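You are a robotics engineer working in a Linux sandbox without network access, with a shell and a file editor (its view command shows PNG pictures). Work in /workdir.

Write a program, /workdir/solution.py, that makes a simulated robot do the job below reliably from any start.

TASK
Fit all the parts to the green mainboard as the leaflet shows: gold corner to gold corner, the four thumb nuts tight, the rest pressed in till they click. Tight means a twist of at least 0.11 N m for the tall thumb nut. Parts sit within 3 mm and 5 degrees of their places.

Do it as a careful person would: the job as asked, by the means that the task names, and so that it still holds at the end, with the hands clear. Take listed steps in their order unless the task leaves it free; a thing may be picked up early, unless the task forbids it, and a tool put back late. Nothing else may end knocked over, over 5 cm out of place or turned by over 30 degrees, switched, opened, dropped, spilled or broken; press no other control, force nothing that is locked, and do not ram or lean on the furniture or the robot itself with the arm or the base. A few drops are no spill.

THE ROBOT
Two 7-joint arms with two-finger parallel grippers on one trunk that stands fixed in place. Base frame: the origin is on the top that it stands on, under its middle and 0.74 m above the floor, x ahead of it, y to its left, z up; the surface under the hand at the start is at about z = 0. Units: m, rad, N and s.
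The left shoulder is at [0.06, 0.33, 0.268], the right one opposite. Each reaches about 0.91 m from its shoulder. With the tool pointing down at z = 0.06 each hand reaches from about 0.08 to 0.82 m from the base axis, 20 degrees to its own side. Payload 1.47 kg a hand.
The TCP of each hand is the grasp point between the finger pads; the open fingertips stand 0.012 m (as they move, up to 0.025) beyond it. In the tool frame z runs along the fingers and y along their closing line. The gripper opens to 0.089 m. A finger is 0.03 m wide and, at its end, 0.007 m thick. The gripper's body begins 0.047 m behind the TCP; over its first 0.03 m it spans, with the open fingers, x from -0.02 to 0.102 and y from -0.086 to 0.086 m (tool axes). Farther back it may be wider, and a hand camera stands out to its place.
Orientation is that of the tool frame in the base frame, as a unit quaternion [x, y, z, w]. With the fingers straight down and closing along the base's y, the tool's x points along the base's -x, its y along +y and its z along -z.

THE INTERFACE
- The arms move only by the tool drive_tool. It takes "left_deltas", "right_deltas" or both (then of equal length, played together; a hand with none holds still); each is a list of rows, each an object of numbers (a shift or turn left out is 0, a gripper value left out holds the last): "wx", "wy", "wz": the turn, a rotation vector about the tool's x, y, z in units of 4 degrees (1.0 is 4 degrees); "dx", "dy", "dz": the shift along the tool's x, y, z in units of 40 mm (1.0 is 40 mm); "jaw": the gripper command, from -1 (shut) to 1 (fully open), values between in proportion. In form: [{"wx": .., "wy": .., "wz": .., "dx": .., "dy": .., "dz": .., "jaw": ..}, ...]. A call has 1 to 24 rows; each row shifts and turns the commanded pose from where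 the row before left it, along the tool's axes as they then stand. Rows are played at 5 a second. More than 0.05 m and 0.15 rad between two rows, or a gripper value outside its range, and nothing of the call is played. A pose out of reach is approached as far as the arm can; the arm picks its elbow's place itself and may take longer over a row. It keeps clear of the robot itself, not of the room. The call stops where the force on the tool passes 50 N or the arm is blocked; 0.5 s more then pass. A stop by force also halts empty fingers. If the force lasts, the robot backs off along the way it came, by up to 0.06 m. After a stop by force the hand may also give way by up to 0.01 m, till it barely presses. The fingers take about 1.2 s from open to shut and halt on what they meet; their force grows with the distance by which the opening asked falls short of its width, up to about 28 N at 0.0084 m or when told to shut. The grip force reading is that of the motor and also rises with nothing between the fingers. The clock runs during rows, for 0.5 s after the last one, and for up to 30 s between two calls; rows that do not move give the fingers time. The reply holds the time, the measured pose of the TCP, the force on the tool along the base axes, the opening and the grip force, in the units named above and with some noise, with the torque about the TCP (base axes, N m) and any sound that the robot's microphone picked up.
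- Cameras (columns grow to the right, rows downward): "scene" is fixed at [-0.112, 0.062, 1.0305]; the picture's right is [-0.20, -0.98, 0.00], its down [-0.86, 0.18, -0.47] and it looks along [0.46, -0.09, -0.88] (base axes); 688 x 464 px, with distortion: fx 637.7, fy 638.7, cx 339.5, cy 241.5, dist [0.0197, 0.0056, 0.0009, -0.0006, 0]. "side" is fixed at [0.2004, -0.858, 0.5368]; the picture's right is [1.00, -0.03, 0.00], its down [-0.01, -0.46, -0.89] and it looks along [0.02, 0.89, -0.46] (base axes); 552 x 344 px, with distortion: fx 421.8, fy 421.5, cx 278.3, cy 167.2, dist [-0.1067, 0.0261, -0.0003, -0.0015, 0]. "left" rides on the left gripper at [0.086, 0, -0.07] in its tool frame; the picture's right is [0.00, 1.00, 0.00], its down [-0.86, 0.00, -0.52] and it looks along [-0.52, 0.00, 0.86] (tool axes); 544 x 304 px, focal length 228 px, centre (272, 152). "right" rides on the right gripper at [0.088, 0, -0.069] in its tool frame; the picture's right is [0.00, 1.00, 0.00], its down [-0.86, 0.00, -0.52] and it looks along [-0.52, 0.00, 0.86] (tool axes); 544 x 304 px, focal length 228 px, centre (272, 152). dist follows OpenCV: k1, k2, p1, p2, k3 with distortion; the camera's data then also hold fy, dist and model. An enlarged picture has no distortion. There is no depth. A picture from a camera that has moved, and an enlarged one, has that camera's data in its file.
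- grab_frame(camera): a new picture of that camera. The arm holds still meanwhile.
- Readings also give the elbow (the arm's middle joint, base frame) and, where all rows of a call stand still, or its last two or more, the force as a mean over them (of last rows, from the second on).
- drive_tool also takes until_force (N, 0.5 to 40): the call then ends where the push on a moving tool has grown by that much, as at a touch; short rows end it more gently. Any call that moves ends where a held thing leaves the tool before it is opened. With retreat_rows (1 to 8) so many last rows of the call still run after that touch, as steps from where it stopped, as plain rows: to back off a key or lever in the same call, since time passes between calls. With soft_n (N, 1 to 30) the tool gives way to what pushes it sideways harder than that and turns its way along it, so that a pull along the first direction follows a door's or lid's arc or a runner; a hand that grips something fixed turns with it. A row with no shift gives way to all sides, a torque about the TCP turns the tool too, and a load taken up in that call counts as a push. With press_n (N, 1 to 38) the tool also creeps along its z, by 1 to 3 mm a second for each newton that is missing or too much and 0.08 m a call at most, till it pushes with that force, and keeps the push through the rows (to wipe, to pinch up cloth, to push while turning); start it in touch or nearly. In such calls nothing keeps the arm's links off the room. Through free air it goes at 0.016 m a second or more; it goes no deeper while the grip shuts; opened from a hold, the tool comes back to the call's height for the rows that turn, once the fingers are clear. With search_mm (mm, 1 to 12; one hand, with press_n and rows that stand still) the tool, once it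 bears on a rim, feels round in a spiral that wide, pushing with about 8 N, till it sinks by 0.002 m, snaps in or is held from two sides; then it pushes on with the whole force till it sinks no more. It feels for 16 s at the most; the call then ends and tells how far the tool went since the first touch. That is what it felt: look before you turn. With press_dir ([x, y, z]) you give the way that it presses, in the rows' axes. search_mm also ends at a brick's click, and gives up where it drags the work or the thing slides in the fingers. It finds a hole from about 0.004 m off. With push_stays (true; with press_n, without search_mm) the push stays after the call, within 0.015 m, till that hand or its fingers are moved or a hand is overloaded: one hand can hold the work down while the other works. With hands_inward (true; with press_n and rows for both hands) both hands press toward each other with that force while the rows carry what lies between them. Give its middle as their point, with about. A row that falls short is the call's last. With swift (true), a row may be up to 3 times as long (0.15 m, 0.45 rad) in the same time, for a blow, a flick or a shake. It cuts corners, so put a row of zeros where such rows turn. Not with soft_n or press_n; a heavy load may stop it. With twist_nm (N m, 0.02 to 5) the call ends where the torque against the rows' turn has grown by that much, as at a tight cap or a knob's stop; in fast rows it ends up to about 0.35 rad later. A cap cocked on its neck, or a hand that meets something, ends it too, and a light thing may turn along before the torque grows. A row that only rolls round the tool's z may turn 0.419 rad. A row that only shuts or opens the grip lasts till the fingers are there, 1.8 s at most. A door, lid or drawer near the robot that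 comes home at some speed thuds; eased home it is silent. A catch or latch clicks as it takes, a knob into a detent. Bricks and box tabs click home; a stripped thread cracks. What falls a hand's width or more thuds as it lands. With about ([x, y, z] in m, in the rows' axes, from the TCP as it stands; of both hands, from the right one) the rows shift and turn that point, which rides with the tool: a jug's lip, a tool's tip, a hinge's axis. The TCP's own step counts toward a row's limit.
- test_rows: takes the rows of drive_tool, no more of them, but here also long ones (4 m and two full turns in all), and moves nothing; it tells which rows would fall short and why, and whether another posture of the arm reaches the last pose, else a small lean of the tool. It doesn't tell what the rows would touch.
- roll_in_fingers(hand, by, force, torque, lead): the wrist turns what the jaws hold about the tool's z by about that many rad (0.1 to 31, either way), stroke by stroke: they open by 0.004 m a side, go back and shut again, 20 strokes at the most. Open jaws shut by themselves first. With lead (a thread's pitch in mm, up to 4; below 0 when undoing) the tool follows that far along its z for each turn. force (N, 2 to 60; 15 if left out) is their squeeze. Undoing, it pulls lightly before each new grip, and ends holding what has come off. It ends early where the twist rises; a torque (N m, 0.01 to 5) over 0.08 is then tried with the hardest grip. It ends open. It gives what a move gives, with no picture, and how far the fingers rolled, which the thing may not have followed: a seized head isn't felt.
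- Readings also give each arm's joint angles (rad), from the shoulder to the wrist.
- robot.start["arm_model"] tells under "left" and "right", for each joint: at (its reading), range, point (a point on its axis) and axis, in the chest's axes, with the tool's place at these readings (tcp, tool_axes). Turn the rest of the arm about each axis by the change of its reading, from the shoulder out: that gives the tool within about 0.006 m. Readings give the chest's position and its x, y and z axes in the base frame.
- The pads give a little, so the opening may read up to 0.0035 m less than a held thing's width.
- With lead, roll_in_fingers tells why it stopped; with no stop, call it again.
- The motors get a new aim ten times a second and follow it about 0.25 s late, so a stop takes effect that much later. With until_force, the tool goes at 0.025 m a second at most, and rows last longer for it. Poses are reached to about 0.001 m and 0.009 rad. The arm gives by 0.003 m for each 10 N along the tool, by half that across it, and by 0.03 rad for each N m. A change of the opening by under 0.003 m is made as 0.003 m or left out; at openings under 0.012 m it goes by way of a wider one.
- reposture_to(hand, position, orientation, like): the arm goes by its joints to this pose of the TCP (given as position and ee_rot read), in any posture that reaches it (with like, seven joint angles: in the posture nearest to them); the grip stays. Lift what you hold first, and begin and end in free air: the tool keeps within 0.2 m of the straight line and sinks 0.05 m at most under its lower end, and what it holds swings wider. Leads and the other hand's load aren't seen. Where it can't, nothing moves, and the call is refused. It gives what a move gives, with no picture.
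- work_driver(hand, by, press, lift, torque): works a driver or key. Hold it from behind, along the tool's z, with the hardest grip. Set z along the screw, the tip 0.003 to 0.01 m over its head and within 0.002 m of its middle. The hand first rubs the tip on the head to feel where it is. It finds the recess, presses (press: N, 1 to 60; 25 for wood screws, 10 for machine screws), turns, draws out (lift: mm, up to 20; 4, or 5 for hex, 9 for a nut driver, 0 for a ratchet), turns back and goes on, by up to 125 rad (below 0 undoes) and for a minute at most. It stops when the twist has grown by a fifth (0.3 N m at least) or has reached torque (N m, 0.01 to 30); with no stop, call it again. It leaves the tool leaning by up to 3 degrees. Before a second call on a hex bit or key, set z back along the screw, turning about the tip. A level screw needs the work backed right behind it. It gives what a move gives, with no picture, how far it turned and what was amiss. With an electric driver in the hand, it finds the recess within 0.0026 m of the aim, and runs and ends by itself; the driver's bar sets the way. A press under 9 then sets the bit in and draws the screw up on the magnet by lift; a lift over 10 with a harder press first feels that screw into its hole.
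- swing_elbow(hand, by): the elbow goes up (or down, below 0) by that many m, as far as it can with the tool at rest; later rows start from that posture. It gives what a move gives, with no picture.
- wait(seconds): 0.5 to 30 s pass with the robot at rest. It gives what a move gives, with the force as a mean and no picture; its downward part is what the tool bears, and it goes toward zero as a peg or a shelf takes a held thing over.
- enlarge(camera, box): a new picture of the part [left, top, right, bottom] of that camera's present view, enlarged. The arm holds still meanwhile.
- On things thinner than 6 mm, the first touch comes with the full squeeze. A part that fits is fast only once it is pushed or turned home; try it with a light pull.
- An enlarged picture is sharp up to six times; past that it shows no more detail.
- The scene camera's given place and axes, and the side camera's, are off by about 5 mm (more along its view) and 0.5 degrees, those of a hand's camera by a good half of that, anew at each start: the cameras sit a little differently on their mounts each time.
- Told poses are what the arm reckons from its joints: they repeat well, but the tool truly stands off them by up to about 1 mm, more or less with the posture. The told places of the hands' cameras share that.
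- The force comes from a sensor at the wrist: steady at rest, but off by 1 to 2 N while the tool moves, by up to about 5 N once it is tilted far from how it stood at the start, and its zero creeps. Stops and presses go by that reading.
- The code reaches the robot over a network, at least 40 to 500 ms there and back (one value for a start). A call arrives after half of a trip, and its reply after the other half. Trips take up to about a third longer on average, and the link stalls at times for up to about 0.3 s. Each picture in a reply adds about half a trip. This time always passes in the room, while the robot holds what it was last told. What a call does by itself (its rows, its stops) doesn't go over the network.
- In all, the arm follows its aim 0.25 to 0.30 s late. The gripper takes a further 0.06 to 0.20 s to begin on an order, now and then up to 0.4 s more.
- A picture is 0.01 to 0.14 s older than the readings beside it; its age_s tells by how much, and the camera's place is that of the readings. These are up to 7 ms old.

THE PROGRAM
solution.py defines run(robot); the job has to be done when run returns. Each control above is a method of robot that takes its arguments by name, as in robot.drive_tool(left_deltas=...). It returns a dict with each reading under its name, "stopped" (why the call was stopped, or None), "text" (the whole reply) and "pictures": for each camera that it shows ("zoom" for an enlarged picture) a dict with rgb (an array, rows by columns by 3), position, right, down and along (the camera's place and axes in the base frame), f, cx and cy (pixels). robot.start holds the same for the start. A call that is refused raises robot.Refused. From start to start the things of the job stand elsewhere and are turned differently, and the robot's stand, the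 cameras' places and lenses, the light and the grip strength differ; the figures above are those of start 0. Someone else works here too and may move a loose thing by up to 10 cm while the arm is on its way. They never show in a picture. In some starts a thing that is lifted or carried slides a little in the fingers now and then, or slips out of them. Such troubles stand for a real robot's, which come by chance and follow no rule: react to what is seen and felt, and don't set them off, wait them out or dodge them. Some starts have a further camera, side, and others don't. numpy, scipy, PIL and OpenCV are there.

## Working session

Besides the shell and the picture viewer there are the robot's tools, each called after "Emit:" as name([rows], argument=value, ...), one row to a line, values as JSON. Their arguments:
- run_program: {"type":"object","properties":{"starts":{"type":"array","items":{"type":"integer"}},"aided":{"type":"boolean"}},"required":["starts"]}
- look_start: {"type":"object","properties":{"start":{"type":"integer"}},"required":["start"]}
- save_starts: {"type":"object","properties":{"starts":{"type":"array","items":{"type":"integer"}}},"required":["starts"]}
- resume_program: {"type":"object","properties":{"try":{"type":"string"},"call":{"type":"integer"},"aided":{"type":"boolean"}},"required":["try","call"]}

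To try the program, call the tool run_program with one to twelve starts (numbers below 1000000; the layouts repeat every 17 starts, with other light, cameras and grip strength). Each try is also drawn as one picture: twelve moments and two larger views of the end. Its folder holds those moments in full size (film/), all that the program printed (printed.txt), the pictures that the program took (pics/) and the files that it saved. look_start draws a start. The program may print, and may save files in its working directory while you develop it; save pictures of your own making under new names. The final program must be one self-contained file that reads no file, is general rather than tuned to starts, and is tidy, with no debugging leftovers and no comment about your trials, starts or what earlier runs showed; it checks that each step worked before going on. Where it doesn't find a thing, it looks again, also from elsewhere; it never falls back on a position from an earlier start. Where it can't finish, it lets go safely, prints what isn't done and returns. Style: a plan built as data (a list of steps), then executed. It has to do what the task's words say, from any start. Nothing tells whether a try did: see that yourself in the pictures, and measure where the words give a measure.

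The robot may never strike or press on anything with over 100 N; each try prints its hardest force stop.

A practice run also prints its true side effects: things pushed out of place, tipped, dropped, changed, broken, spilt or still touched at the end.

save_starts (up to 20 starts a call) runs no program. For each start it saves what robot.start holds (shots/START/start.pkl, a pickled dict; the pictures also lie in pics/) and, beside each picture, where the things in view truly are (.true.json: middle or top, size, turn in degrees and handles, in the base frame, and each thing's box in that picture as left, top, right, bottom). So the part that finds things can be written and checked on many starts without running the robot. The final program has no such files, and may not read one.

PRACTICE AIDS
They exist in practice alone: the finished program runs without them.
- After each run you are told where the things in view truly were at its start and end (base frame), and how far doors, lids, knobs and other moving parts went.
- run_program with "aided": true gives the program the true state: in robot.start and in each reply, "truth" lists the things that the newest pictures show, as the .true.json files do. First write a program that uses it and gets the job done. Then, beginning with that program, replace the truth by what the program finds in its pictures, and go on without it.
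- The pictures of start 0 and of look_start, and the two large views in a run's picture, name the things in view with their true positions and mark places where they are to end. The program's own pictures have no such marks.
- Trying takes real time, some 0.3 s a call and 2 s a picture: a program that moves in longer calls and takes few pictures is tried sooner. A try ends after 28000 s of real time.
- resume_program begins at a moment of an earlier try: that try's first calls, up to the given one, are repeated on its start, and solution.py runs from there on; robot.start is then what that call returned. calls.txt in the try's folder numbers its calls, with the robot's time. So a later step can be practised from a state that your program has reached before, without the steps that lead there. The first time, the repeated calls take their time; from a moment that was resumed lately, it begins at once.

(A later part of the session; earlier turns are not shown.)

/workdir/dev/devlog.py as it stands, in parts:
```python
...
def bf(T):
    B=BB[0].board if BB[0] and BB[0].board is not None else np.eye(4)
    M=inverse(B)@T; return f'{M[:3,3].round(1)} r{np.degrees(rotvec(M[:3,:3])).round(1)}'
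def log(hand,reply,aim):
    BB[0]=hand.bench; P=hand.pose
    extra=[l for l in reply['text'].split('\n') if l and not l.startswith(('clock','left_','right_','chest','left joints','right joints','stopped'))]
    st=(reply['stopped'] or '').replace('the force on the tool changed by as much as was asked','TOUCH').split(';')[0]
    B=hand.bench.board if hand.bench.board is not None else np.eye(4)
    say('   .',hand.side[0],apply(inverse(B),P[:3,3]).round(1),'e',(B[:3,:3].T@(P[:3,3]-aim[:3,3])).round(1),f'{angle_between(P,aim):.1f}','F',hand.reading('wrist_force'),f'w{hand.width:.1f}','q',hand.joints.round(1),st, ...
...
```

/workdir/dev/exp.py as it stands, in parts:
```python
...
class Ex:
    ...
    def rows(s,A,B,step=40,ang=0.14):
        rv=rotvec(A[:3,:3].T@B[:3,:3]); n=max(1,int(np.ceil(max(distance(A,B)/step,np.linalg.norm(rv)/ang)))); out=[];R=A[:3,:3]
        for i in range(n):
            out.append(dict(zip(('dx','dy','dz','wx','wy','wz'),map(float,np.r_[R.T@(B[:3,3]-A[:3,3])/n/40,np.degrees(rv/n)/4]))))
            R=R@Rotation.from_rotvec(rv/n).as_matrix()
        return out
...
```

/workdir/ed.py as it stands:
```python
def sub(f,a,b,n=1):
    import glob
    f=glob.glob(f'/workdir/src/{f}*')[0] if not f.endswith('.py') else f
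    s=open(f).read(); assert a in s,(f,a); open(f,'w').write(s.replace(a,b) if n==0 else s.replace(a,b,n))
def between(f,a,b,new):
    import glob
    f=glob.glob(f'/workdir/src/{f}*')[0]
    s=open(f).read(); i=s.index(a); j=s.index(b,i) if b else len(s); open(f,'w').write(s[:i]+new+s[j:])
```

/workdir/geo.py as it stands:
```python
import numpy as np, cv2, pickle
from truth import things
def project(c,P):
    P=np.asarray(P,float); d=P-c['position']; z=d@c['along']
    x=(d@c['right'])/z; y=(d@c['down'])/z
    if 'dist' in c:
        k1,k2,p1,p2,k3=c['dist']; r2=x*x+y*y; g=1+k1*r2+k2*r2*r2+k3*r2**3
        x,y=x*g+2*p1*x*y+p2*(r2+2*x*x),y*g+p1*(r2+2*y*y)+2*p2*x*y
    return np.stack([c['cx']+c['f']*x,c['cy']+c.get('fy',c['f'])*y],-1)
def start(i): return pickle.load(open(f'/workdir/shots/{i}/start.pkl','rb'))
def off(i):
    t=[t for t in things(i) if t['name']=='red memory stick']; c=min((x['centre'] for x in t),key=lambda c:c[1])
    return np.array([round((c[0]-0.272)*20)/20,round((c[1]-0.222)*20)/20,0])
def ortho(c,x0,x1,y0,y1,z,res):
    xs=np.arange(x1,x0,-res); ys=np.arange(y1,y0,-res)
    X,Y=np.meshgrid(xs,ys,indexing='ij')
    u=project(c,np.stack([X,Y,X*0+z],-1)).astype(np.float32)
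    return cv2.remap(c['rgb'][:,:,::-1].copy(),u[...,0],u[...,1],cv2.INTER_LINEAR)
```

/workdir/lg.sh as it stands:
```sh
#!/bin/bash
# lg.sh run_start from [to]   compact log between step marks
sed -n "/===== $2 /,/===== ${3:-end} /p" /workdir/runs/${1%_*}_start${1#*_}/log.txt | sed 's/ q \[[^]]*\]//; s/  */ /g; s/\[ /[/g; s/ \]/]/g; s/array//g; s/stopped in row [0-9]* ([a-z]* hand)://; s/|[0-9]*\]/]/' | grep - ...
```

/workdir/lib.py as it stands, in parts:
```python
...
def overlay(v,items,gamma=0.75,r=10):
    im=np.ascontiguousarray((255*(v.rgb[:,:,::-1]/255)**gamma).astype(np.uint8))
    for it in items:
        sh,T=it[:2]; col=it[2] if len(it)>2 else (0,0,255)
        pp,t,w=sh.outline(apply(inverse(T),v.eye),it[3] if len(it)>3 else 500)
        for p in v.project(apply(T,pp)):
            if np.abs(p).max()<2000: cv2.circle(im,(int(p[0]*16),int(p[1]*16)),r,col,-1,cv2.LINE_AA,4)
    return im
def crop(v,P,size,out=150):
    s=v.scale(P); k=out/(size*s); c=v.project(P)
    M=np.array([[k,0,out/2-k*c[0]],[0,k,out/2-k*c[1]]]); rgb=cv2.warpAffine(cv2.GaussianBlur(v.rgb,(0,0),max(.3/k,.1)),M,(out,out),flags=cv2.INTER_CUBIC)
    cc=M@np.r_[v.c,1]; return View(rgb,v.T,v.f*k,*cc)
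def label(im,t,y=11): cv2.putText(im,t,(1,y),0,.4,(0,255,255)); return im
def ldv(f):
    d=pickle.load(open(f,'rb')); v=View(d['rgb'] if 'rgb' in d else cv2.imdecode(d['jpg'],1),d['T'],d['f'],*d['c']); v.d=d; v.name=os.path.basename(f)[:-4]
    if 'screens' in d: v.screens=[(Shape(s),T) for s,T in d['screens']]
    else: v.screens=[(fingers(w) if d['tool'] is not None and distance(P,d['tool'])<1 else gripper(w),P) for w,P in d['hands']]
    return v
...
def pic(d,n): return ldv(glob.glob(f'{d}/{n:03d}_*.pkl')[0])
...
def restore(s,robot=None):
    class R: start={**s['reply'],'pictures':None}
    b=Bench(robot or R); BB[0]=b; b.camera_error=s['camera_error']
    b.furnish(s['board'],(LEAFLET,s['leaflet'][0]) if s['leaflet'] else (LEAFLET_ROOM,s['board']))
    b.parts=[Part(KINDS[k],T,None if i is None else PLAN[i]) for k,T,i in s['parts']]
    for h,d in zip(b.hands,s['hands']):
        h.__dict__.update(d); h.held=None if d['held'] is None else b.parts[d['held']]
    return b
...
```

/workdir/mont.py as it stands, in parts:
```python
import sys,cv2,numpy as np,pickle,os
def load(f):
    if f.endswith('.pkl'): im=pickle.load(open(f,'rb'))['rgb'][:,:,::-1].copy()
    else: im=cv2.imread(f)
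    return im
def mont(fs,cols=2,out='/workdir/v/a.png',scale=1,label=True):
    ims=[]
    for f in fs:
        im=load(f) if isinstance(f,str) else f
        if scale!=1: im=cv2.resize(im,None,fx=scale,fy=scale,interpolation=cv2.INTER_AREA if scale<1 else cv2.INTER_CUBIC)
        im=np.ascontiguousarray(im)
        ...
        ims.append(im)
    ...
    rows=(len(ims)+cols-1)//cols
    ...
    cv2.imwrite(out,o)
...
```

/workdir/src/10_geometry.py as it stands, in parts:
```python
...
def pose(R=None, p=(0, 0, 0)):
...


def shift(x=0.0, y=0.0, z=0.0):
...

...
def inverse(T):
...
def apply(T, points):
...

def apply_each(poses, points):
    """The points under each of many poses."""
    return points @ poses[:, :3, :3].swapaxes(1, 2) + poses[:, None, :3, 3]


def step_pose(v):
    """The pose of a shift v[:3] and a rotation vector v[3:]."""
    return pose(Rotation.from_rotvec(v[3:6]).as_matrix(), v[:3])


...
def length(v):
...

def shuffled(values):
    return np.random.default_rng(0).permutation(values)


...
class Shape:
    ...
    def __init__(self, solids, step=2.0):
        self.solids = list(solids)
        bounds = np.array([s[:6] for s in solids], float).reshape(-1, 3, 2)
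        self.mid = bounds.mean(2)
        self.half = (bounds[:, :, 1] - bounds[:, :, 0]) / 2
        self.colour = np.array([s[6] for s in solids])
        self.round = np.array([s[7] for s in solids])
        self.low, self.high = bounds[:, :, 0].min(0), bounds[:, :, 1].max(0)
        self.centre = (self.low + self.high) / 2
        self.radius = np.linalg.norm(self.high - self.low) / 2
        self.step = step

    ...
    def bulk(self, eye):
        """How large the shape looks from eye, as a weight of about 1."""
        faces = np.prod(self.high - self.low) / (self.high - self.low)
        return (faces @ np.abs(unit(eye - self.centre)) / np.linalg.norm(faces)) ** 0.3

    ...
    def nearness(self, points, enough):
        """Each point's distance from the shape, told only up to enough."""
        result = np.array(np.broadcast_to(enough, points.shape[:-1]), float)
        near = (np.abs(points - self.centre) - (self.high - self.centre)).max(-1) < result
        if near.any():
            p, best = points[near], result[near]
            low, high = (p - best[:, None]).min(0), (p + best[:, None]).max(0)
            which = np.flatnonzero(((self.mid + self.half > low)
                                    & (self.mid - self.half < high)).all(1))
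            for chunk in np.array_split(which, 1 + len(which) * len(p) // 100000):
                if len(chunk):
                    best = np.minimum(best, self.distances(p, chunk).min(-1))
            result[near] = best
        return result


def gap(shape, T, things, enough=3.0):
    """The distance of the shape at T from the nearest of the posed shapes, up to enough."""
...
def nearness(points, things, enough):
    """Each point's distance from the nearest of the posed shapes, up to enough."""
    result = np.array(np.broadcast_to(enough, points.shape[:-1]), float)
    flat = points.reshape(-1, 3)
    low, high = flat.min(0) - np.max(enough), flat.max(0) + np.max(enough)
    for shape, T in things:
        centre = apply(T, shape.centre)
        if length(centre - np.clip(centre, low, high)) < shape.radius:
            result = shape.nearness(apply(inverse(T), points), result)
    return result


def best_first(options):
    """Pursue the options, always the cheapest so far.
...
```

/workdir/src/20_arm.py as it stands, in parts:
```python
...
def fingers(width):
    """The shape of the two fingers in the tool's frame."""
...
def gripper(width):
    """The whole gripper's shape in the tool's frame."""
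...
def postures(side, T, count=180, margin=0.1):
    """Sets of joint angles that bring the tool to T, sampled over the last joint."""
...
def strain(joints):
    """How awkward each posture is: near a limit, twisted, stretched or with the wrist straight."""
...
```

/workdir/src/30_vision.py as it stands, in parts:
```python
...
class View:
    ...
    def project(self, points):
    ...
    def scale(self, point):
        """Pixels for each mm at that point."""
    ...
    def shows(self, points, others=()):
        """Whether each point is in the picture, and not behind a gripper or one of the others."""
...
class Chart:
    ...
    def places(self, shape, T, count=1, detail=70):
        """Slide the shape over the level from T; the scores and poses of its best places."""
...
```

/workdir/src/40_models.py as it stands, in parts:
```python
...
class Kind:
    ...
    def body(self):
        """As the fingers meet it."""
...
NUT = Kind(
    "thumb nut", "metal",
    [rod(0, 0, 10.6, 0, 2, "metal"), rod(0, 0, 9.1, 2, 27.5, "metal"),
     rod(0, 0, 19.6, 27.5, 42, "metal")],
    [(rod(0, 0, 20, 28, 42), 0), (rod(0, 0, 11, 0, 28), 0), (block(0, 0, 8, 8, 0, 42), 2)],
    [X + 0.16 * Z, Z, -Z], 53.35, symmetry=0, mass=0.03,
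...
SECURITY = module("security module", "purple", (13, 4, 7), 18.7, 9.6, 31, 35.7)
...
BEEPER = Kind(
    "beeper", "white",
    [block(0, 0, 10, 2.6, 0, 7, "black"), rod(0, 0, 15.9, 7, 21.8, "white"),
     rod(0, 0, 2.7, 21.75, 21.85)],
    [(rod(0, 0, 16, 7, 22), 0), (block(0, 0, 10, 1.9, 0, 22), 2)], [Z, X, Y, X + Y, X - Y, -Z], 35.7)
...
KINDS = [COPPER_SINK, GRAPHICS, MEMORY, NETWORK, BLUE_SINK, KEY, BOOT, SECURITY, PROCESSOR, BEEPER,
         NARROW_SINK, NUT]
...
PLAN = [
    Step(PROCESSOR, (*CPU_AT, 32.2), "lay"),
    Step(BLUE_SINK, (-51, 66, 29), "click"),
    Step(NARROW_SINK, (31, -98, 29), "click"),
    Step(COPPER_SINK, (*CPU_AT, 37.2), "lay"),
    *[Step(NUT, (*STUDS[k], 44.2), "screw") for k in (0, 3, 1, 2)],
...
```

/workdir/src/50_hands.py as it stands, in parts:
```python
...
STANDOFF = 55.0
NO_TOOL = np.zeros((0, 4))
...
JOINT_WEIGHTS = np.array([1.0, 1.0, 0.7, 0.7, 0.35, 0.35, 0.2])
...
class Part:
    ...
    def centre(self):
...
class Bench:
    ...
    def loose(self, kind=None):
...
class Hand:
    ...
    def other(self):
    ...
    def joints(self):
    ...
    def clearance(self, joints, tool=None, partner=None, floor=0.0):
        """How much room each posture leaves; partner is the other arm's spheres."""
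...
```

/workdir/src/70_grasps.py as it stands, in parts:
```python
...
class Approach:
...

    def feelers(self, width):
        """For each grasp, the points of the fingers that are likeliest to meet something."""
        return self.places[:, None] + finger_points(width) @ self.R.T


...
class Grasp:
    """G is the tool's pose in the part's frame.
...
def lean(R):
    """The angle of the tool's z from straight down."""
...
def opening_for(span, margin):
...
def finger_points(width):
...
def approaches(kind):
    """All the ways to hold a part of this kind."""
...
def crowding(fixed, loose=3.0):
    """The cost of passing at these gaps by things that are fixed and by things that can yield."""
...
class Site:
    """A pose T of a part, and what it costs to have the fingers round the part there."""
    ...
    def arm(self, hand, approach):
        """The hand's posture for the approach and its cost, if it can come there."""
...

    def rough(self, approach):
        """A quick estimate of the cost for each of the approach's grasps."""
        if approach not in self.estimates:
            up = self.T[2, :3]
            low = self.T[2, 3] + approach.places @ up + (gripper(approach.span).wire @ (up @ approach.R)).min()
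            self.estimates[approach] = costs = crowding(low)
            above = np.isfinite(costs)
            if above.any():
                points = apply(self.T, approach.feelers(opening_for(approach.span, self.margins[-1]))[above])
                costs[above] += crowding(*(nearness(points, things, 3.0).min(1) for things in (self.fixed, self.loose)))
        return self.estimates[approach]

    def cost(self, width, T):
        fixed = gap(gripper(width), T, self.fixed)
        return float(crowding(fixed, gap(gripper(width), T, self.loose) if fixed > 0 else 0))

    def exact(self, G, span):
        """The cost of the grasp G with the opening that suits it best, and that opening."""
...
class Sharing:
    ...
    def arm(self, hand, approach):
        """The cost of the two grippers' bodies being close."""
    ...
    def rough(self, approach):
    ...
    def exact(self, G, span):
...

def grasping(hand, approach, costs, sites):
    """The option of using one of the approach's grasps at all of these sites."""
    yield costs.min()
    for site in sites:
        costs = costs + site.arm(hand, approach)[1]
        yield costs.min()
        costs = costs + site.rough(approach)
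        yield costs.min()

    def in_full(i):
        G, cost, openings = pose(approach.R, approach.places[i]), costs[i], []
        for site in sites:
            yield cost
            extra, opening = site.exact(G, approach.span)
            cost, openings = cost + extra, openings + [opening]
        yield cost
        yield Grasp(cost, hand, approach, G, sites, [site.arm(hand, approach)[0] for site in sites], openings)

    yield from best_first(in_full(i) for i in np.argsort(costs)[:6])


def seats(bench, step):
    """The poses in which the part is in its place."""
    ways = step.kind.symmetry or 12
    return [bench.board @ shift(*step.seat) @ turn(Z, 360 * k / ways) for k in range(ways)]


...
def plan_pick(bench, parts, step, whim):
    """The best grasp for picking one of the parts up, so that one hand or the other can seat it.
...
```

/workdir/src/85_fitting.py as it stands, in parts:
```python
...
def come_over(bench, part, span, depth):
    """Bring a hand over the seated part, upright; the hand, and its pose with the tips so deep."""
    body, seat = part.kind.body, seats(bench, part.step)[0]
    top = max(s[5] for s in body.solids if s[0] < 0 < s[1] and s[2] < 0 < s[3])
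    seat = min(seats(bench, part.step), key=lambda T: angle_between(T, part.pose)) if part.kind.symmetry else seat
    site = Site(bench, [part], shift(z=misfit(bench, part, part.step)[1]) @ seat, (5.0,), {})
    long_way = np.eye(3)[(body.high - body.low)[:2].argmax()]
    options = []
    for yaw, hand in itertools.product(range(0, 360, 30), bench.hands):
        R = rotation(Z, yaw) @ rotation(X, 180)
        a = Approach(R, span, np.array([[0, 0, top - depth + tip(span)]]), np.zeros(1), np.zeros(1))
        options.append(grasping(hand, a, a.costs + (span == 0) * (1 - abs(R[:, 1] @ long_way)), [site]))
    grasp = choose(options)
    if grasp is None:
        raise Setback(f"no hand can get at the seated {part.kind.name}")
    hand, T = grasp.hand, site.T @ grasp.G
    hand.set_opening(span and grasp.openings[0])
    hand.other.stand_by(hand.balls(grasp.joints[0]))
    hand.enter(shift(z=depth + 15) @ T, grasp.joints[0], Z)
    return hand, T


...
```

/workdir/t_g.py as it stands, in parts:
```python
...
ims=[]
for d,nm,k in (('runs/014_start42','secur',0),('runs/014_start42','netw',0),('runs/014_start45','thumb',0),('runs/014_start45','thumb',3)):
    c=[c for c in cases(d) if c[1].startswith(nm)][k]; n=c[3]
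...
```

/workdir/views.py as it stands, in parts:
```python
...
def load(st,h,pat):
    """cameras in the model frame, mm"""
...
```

```bash
cd /workdir; grep -n -i "snap\|twist at" runs/010_start10/log.txt runs/010_start10/printed.txt | cut -c1-260 | head
python - <<'E'
exec(open('lib.py').read())
ims=[]
for d in sorted(glob.glob('runs/01[34]*')):
    s=pickle.load(open(glob.glob(d+'/*_end.pkl')[0],'rb')); b=restore(s)
    vs=[ldv(f) for f in sorted(glob.glob(d+'/*_scene.pkl'))]
    P=apply(b.board,(265,50,15))
    v=[v for v in vs if v.shows(P[None])[0]]; v=max(v,key=lambda v:v.scale(P)-np.abs(v.project(P)-v.size/2).max()/100)
    c=crop(v,P,260,330)
    im=overlay(c,[(p.kind.shape,p.pose,(0,0,255),60) for p in b.parts if p.kind in (BEEPER,SECURITY,NUT)],r=8)
    ims.append(label(im,d[5:]+' L%d'%(int(d.split('start')[1])%17)))
cv2.imwrite('v/a.png',np.vstack([np.hstack(ims[i:i+3]) for i in (0,3,6)]))
E
```

```text
runs/010_start10/log.txt:75:[237.8] roll r at [ 65.9 -11.4  95. ]  F [0.  0.1 0. ] Tq [0. 0. 0.] w 30.5 g 0.0 q [ 0.22 -0.24  0.54  2.69  0.19  0.68  0.15] stop=the twist at the wrist rose to the torque asked for
runs/010_start10/log.txt:76:   TEXT fingers rolled: 13.02 | strokes: 7 | stopped: the twist at the wrist rose to the torque asked for
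runs/010_start10/log.txt:78:[250.7] roll r at [ 65.9 -11.5  94.8]  F [ 0.1  0.1 -0.1] Tq [0.   0.01 0.01] w 29.1 g 0.1 q [ 0.19 -0.25  0.56  2.69  0.21  0.68  0.35] stop=the twist at the wrist rose to the torque asked for
runs/010_start10/log.txt:79:   TEXT fingers rolled: 0.017 | strokes: 2 | stopped: the twist at the wrist rose to the torque asked for
runs/010_start10/log.txt:81:[262.6] roll r at [ 65.9 -11.3  94.6]  F [ 0.   0.  -0.2] Tq [0.01 0.02 0.  ] w 29.1 g 0.1 q [ 0.19 -0.25  0.56  2.69  0.21  0.68  0.38] stop=the twist at the wrist rose to the torque asked for
runs/010_start10/log.txt:82:   TEXT fingers rolled: 0.017 | strokes: 2 | stopped: the twist at the wrist rose to the torque asked for
```

View /workdir/v/a.png

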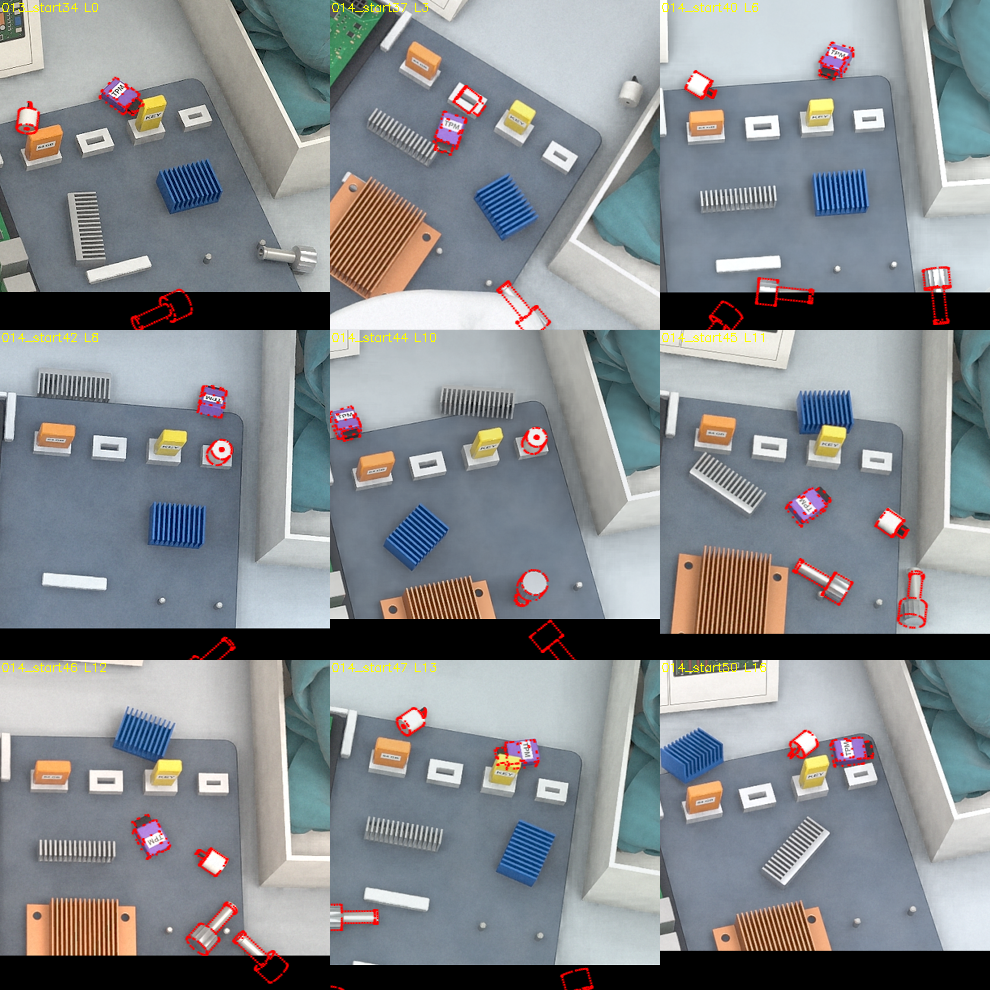

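```bash
cd /workdir; cat > /tmp/p.py <<'E'
exec(open('lib.py').read())
import cProfile,pstats
for k in KINDS: t=time.time(); n=len(approaches(k)); print(k.name,n,sum(len(a.costs) for a in approaches(k)),f'{time.time()-t:.1f}',end='; ')
def setup(d,upto):
    s=pickle.load(open(glob.glob(d+'/*_end.pkl')[0],'rb')); b=restore(s)
    for step in PLAN[:upto]:
        p=b.loose(step.kind)[0]; p.step=step; p.pose=seats(b,step)[0]
    return b
pr=cProfile.Profile(); pr.enable()
for d,i in (('runs/014_start40',14),('runs/014_start46',4)):
    b=setup(d,i); t=time.time(); g=plan_pick(b,b.loose(PLAN[i].kind),PLAN[i],0); print(d,g and g.cost,time.time()-t)
pr.disable(); pstats.Stats(pr).sort_stats('cumtime').print_stats(32)
E
python /tmp/p.py 2>&1 | cut -c1-150 | grep -v '^$'
```

```text
copper heat sink 84 5720 0.7; graphics card 96 26864 1.3; memory stick 96 30356 0.5; network card 140 33332 2.5; blue heat sink 144 44728 0.4; licence
runs/014_start46 3.2511214612665023 1.360924482345581
         4967946 function calls (4823862 primitive calls) in 65.381 seconds
   Ordered by: cumulative time
   List reduced from 329 to 32 due to restriction <32>
   ncalls  tottime  percall  cumtime  percall filename:lineno(function)
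        2    0.000    0.000   65.376   32.688 /workdir/src/70_grasps.py:241(plan_pick)
        2    0.023    0.011   65.375   32.688 /workdir/src/10_geometry.py:322(choose)
98818/26633    0.235    0.000   65.349    0.002 /workdir/src/10_geometry.py:302(best_first)
98368/26481    0.061    0.000   65.191    0.002 {built-in method builtins.next}
    28146    0.033    0.000   65.175    0.002 /workdir/src/70_grasps.py:260(picking)
    24578    0.018    0.000   64.157    0.003 /workdir/src/70_grasps.py:249(using)
    23393    0.014    0.000   61.552    0.003 /workdir/src/70_grasps.py:255(passing)
    28956    0.117    0.000   61.510    0.002 /workdir/src/70_grasps.py:190(grasping)
     4292    0.069    0.000   59.119    0.014 /workdir/src/70_grasps.py:177(rough)
    12876    0.098    0.000   58.868    0.005 /workdir/src/70_grasps.py:178(<genexpr>)
     9658    0.380    0.000   57.851    0.006 /workdir/src/10_geometry.py:290(nearness)
    22001    7.445    0.000   38.475    0.002 /workdir/src/10_geometry.py:263(nearness)
   196627   35.846    0.000   35.846    0.000 {method 'reduce' of 'numpy.ufunc' objects}
    45399    0.045    0.000   20.419    0.000 {method 'max' of 'numpy.ndarray' objects}
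    80289    0.062    0.000   15.345    0.000 {method 'min' of 'numpy.ndarray' objects}
    12480    1.669    0.000    8.955    0.001 /workdir/src/10_geometry.py:109(distances)
    49920    3.562    0.000    3.562    0.000 /workdir/src/10_geometry.py:111(<genexpr>)
    64153    3.321    0.000    3.346    0.000 /workdir/src/10_geometry.py:32(apply)
     8795    2.839    0.000    2.842    0.000 /workdir/src/70_grasps.py:22(feelers)
     5295    0.059    0.000    2.104    0.000 /workdir/src/70_grasps.py:124(arm)
      698    0.030    0.000    1.867    0.003 /workdir/src/50_hands.py:160(posture)
    12480    0.386    0.000    1.841    0.000 {built-in method builtins.sum}
    49920    1.812    0.000    1.812    0.000 /workdir/src/10_geometry.py:115(<genexpr>)
     5433    0.022    0.000    1.808    0.000 /workdir/src/70_grasps.py:135(rough)
      633    0.001    0.000    1.683    0.003 /workdir/src/70_grasps.py:144(<genexpr>)
    49920    1.455    0.000    1.455    0.000 /workdir/src/10_geometry.py:116(<genexpr>)
      652    0.016    0.000    1.195    0.002 /workdir/src/50_hands.py:150(clearance)
      211    0.005    0.000    1.125    0.005 /workdir/src/50_hands.py:172(gate)
     4728    0.037    0.000    1.004    0.000 /workdir/src/70_grasps.py:170(arm)
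        2    0.000    0.000    0.883    0.442 /workdir/src/70_grasps.py:247(<lambda>)
```

```bash
cd /workdir; cat > /tmp/e.py <<'E'
from ed import *
sub('10','''        near = (np.abs(points - self.centre) - (self.high - self.centre)).max(-1) < result
        if near.any():
            p, best = points[near], result[near]
            low, high = (p - best[:, None]).min(0), (p + best[:, None]).max(0)
''','''        x, y, z = (np.abs(points[..., i] - self.centre[i]) - self.extent[i] / 2 for i in range(3))
        near = (x < result) & (y < result) & (z < result)
        if near.any():
            p, best = points[near], result[near]
            low, high = bounds_of(p, best.max())
''')
sub('10','''        self.centre = (self.low + self.high) / 2
        self.radius = np.linalg.norm(self.high - self.low) / 2
''','''        self.centre, self.extent = (self.low + self.high) / 2, self.high - self.low
        self.radius = length(self.extent) / 2
''')
sub('10','faces = np.prod(self.high - self.low) / (self.high - self.low)','faces = np.prod(self.extent) / self.extent')
sub('10','''    flat = points.reshape(-1, 3)
    low, high = flat.min(0) - np.max(enough), flat.max(0) + np.max(enough)
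''','''    low, high = bounds_of(points, np.max(enough))
''')
sub('10','def shuffled(values):','''def bounds_of(points, margin):
    columns = np.ascontiguousarray(points.reshape(-1, 3).T)
    return columns.min(1) - margin, columns.max(1) + margin


def shuffled(values):''')
between('10','def apply_each','def step_pose','')
sub('85','(body.high - body.low)[:2]','body.extent[:2]')
# rough on subsets
sub('70','''    def feelers(self, width):
        """For each grasp, the points of the fingers that are likeliest to meet something."""
        return self.places[:, None] + finger_points(width) @ self.R.T''','''    def feelers(self, width, which):
        """For each of these grasps, the points of the fingers that are likeliest to meet something."""
        return self.places[which, None] + finger_points(width) @ self.R.T''')
between('70','''    def rough(self, approach):
        """A quick''','    def cost(self, width','''    def rough(self, approach, which=slice(None)):
        """A quick estimate of the cost for each of these grasps of the approach."""
        if approach not in self.estimates:
            up = self.T[2, :3]
            low = self.T[2, 3] + approach.places @ up + (gripper(approach.span).wire @ (up @ approach.R)).min()
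            self.estimates[approach] = costs = crowding(low)
            above = np.isfinite(costs)
            if above.any():
                points = apply(self.T, approach.feelers(opening_for(approach.span, self.margins[-1]), above))
                costs[above] += crowding(*(nearness(points, things, 3.0).min(1) for things in (self.fixed, self.loose)))
        return self.estimates[approach][which]

''')
sub('70','''    def rough(self, approach):
        return crowding(np.minimum(*(
            nearness(approach.feelers(approach.span + own), [(fingers(self.span + 10 - own), self.G)], 4.0).min(1)''','''    def rough(self, approach, which):
        return crowding(np.minimum(*(
            nearness(approach.feelers(approach.span + own, which), [(fingers(self.span + 10 - own), self.G)], 4.0).min(1)''')
between('70','def grasping(','def seats(','''def grasping(hand, approach, costs, sites):
    """The option of using one of the approach's grasps at all of these sites."""
    for site in sites:
        yield costs.min()
        costs = costs + site.arm(hand, approach)[1]
        yield costs.min()
        which = np.flatnonzero(costs < costs.min() + 6)
        which = which[::1 + len(which) // 150] if isinstance(site, Sharing) else which
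        before, costs = costs, np.full(len(costs), np.inf)
        costs[which] = before[which] + site.rough(approach, which)

    def in_full(i):
        G, cost, openings = pose(approach.R, approach.places[i]), costs[i], []
        for site in sites:
            yield cost
            extra, opening = site.exact(G, approach.span)
            cost, openings = cost + extra, openings + [opening]
        yield cost
        yield Grasp(cost, hand, approach, G, sites, [site.arm(hand, approach)[0] for site in sites], openings)

    yield from best_first(in_full(i) for i in np.argsort(costs)[:6])


''')
E
PYTHONPATH=. python /tmp/e.py; grep -n apply_each src/*; python /tmp/p.py 2>&1 | cut -c1-150 | grep -v '^$' | head -24
cat > /tmp/p2.py <<'E'
exec(open('/tmp/p.py').read().split('pr=')[0].replace('for k in KINDS','for k in []'))
for d in ('runs/014_start42','runs/014_start50','runs/014_start47'):
    b=setup(d,12); p=b.loose(SECURITY)[0]; print(d,bf(p.pose),(inverse(b.board)@p.pose)[:3,:3].round(2).tolist())
    site=Site(b,[p],p.pose,(6,3.5),{}); rows=[]
    for a in approaches(SECURITY):
        l=lean(p.pose[:3,:3]@a.R)
        if l<76:
            c=a.costs+site.rough(a); i=c.argmin()
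            if np.isfinite(c[i]):
                G=pose(a.R,a.places[i]); T=p.pose@G; w=opening_for(a.span,3.5)
                gaps={n:round(float(gap(gripper(w),T,[th],9)),1) for n,th in zip(['trunk','leaf','board','tray','mat','hold','neigh'],b.fixtures)}
                rows.append((round(c[i],1),round(l),a.span,{k:v for k,v in gaps.items() if v<2},round(float(gap(gripper(w),T,site.loose,9)),1),[round(float(site.arm(h,a)[1]),1) for h in b.hands]))
    for r in sorted(rows,key=lambda r:r[0])[:12]: print('  ',r)
E
python /tmp/p2.py | sed 's/np.float64//g'
```

```text
copper heat sink 84 5720 0.6; graphics card 96 26864 1.1; memory stick 96 30356 0.5; network card 140 33332 2.1; blue heat sink 144 44728 0.4; licence
runs/014_start46 3.2511214612665023 1.0632338523864746
         6426359 function calls (6071465 primitive calls) in 10.652 seconds
   Ordered by: cumulative time
   List reduced from 333 to 32 due to restriction <32>
   ncalls  tottime  percall  cumtime  percall filename:lineno(function)
        2    0.000    0.000   10.647    5.323 /workdir/src/70_grasps.py:243(plan_pick)
        2    0.027    0.014   10.646    5.323 /workdir/src/10_geometry.py:322(choose)
232228/52480    0.387    0.000   10.612    0.000 /workdir/src/10_geometry.py:302(best_first)
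227442/52308    0.104    0.000   10.408    0.000 {built-in method builtins.next}
    53973    0.036    0.000   10.385    0.000 /workdir/src/70_grasps.py:262(picking)
    50405    0.022    0.000    9.742    0.000 /workdir/src/70_grasps.py:251(using)
    49138    0.018    0.000    7.236    0.000 /workdir/src/70_grasps.py:257(passing)
    50503    0.190    0.000    7.135    0.000 /workdir/src/70_grasps.py:190(grasping)
     9658    0.184    0.000    5.841    0.001 /workdir/src/10_geometry.py:291(nearness)
     4292    0.025    0.000    4.799    0.001 /workdir/src/70_grasps.py:177(rough)
    12876    0.035    0.000    4.698    0.000 /workdir/src/70_grasps.py:178(<genexpr>)
    22001    0.850    0.000    4.149    0.000 /workdir/src/10_geometry.py:263(nearness)
     5295    0.054    0.000    2.324    0.000 /workdir/src/70_grasps.py:124(arm)
      698    0.031    0.000    2.087    0.003 /workdir/src/50_hands.py:160(posture)
    12573    0.314    0.000    1.517    0.000 /workdir/src/10_geometry.py:109(distances)
      652    0.019    0.000    1.340    0.002 /workdir/src/50_hands.py:150(clearance)
      211    0.006    0.000    1.280    0.006 /workdir/src/50_hands.py:172(gate)
   182599    0.967    0.000    0.967    0.000 {method 'reduce' of 'numpy.ufunc' objects}
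runs/014_start42 [303.1 147.1   1.1] r[55.6 -9.8 -6.7] [[0.98, 0.02, -0.2], [-0.18, 0.56, -0.81], [0.09, 0.83, 0.55]]
   ((0.8), 19, (18.7), {'mat': 1.9, 'neigh': -19.5}, 9.0, [inf, 0.0])
   ((0.8), 19, (18.7), {'mat': 1.9, 'neigh': -19.5}, 9.0, [inf, 0.2])
   ((0.9), 64, (18.7), {'leaf': -8.4, 'mat': 1.5, 'neigh': -28.9}, 9.0, [inf, inf])
   ((0.9), 49, (18.7), {'leaf': -6.9, 'mat': 0.8, 'neigh': -25.0}, 9.0, [inf, inf])
   ((0.9), 34, (18.7), {'mat': 1.8, 'neigh': -21.8}, 9.0, [inf, inf])
   ((0.9), 34, (18.7), {'mat': 1.8, 'neigh': -21.8}, 9.0, [inf, inf])
   ((0.9), 7, (18.7), {'neigh': -16.0}, 9.0, [inf, 0.0])
   ((0.9), 7, (18.7), {'neigh': -16.0}, 9.0, [inf, 0.1])
   ((1.1), 12, (18.7), {'mat': 1.6, 'neigh': -17.1}, 9.0, [0.2, 0.3])
   ((1.1), 12, (18.7), {'mat': 1.6, 'neigh': -17.1}, 9.0, [0.2, 0.3])
   ((1.1), 27, (18.7), {'mat': 0.5, 'neigh': -14.1}, 6.3, [0.2, 0.4])
   ((1.1), 27, (18.7), {'mat': 0.5, 'neigh': -14.1}, 6.3, [0.2, 0.4])
runs/014_start50 [319.4 106.5  15.3] r[ 66.5 -73.7 -74. ] [[-0.11, -0.0, -0.99], [-0.99, -0.0, 0.11], [-0.0, 1.0, -0.0]]
   ((2.2), 45, (18.7), {'hold': -2.5}, -7.1, [0.2, 0.2])
   ((2.2), 45, (18.7), {'hold': -2.5}, -7.1, [0.2, 0.0])
   ((2.2), 0, (31.0), {'neigh': -27.2}, 2.0, [inf, 0.4])
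   ((2.2), 0, (31.0), {'neigh': -27.2}, 2.0, [inf, 0.0])
   ((2.2), 15, (31.0), {'neigh': -29.6}, 2.0, [inf, 0.3])
   ((2.2), 15, (31.0), {'neigh': -29.6}, 2.0, [inf, 0.0])
   ((2.3), 45, (18.7), {'hold': -1.0, 'neigh': -69.7}, 2.8, [inf, inf])
   ((2.3), 45, (18.7), {'hold': -1.0, 'neigh': -53.1}, 2.8, [inf, inf])
   ((2.3), 45, (31.0), {'mat': -0.4, 'hold': 1.5, 'neigh': -27.6}, -7.3, [inf, inf])
   ((2.3), 45, (31.0), {'neigh': -27.6}, -7.3, [inf, inf])
   ((2.3), 30, (31.0), {'neigh': -28.5}, -2.8, [0.2, inf])
   ((2.3), 30, (31.0), {'neigh': -28.5}, -2.8, [0.2, inf])
runs/014_start47 [257.7 107.1  16. ] r[60.  84.2 80. ] [[-0.3, 0.02, 0.95], [0.95, 0.03, 0.3], [-0.02, 1.0, -0.03]]
   ((1.1), 13, (18.7), {}, 0.5, [0.1, 0.1])
   ((1.1), 13, (18.7), {'neigh': -6.8}, 0.5, [0.0, 0.1])
   ((1.1), 2, (18.7), {'mat': 1.9}, 6.3, [0.2, 0.1])
   ((1.1), 2, (18.7), {'mat': 1.9, 'neigh': -29.7}, 6.3, [0.1, 0.1])
   ((1.2), 28, (18.7), {}, -4.0, [0.2, 0.1])
   ((1.2), 28, (18.7), {}, -4.0, [0.2, 0.1])
   ((1.3), 62, (18.7), {'neigh': -69.4}, 3.1, [inf, inf])
   ((1.4), 43, (18.7), {'hold': -3.0}, -11.1, [0.2, 0.1])
   ((1.4), 43, (18.7), {}, -7.9, [0.3, 0.2])
   ((1.8), 47, (18.7), {'neigh': -53.0}, 2.0, [inf, inf])
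   ((1.8), 47, (18.7), {'neigh': -69.5}, 2.0, [inf, inf])
   ((2.0), 58, (18.7), {}, -11.1, [0.3, 0.2])
```

```bash
cd /workdir; cat > /tmp/p3.py <<'E'
exec(open('lib.py').read())
v=pic('runs/016_start13',66); b=restore(v.d['state'])
p=min(b.loose(NUT),key=lambda p:length(apply(inverse(b.board),p.pose[:3,3])-[137,-167,3])); p.pose=b.board@step_pose(np.r_[136.7,-166.7,3.6,np.radians([-97.6,61.4,-136.6])])
for k in range(4):
    g=plan_pick(b,[p],PLAN[4],0.5); h=g.hand; T=p.pose@g.G; print(h.side,g.cost,lean(T),lean(g.G),g.joints[0].round(1),T[:3,3].round(),T[:3,2].round(2))
    hover=T@shift(z=-STANDOFF); tool=gripper(g.openings[0]).balls
    for reach in range(0,101,20):
        P=hover@shift(z=-reach); q=postures(h.side,shift(*-h.bias)@P,90,.15)
        if not len(q): print(reach,'none'); continue
        c=strain(q)+6*(((q-g.joints[0])*JOINT_WEIGHTS)**2).sum(1); i=np.argsort(c)[:4]
        print('  ',reach,c[i].round(1),h.clearance(q[i],tool,h.other.shoulder).round(),h.clearance(q[i],NO_TOOL,h.other.shoulder).round())
E
python /tmp/p3.py; grep -A4 'PICK left c5.5' runs/016_start13/log.txt | cut -c1-200
```

```text
left 5.591157848709783 38.57784202829105 44.999999999999986 [ 0.7  0.9  1.1  2.  -1.1  1.6  0.4] [126. -57.  35.] [ 0.49  0.39 -0.78]
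   0 [0.6 0.7 1.  1.4] [ 9. 12. -3. 12.] [ 9. 17. -3. 24.]
   20 [0.6 0.8 1.  1.6] [ 9. 20. -4. 24.] [ 9. 20. -4. 27.]
   40 [0.7 1.  1.  1.7] [ 8. 21. -4. 28.] [ 8. 21. -4. 28.]
   60 [0.9 1.1 1.1 1.8] [  8.  -3.  20. -14.] [  8.  -3.  20. -14.]
   80 [1.1 1.2 1.4 1.9] [ 10.  -1.  21. -19.] [ 10.  -1.  21. -19.]
   100 [1.3 1.4 1.7 2.1] [ 13.  -5.  23. -23.] [ 13.  -5.  23. -23.]
left 5.4769436094545085 38.57784202829105 44.999999999999986 [ 0.8  0.8  1.   2.  -1.   1.5 -2.8] [126. -57.  35.] [ 0.49  0.39 -0.78]
   0 [1.  1.  1.5 2.7] [10. -1. 12. 12.] [10. -1. 18. 25.]
   20 [1.1 1.1 1.7 2.8] [-3. 11. 21. 24.] [-3. 11. 21. 28.]
   40 [1.2 1.2 1.8 3. ] [-3. 10. 23. 24.] [-3. 10. 23. 28.]
   60 [1.3 1.4 2.  3.2] [-2. 10. 22. 22.] [-2. 10. 22. 28.]
   80 [1.4 1.6 2.3 3.5] [ 1. 11. 23. 23.] [ 1. 11. 23. 28.]
   100 [1.7 1.9 2.6 3.9] [-2. 15. 25. 28.] [-2. 15. 25. 28.]
left 5.404579857059368 38.57784202829105 44.999999999999986 [ 0.7  0.9  1.1  2.  -1.1  1.6  0.4] [126. -57.  35.] [ 0.49  0.39 -0.78]
   0 [0.6 0.7 1.  1.4] [ 9. 12. -3. 12.] [ 9. 17. -3. 24.]
   20 [0.6 0.8 1.  1.6] [ 9. 20. -4. 24.] [ 9. 20. -4. 27.]
   40 [0.7 1.  1.  1.7] [ 8. 21. -4. 28.] [ 8. 21. -4. 28.]
   60 [0.9 1.1 1.1 1.8] [  8.  -3.  20. -14.] [  8.  -3.  20. -14.]
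   80 [1.1 1.2 1.4 1.9] [ 10.  -1.  21. -19.] [ 10.  -1.  21. -19.]
   100 [1.3 1.4 1.7 2.1] [ 13.  -5.  23. -23.] [ 13.  -5.  23. -23.]
right 5.451881353044203 6.076113121666779 75.0 [ 1.2 -0.2  0.1  3.  -0.2  0.3  0.5] [148. -33.  29.] [ 0.09  0.05 -0.99]
   0 [0.5 0.6 0.8 1.1] [10. 10. 10. 10.] [28. 28. 28. 28.]
   20 [0.7 0.9 0.9 1.3] [18. 18. 18. 18.] [28. 28. 28. 28.]
   40 [1.  1.1 1.2 1.5] [28. 28. 28. 28.] [28. 28. 28. 28.]
   60 [1.3 1.3 1.5 1.7] [28. 28. 28. 28.] [28. 28. 28. 28.]
   80 [1.6 1.6 1.8 1.9] [28. 28. 28. 28.] [28. 28. 28. 28.]
   100 [1.8 1.9 2.1 2.2] [28. 28. 28. 28.] [28. 28. 28. 28.]
[346|78] PICK left c5.5 ['Site', 'Site'] tilt 39/45 20.0 [32.0, 29.0] [ 7.73 -2.07 26.6 ]
[352|78]    . l [ 113.9 -161.4  119.4] e [0.7 0.  0.3] 0.2 F [0.  0.1 0. ] w31.4 q [ 1.1 -0.4  0.   2.9  1.3  0.6  1.1]  
[352|78] SETBACK no room for the left hand to come near 66
[360|84]    . l [ 23.2  11.5 261. ] e [-0.4 -0.   0. ] 0.4 F [ 0.2  0.4 -0.1] w31.4 q [ 0.5 -0.5 -0.1  2.5  0.6  1.1  0.6]  
[362|84]    . l [-309.5   21.3  380.1] e [ 0.1 -0.1  0.1] 0.3 F [ 0.2  0.1 -0.2] w31.4 q [-0.  -0.6 -0.2  2.1 -0.1  1.6  0.2]  
```

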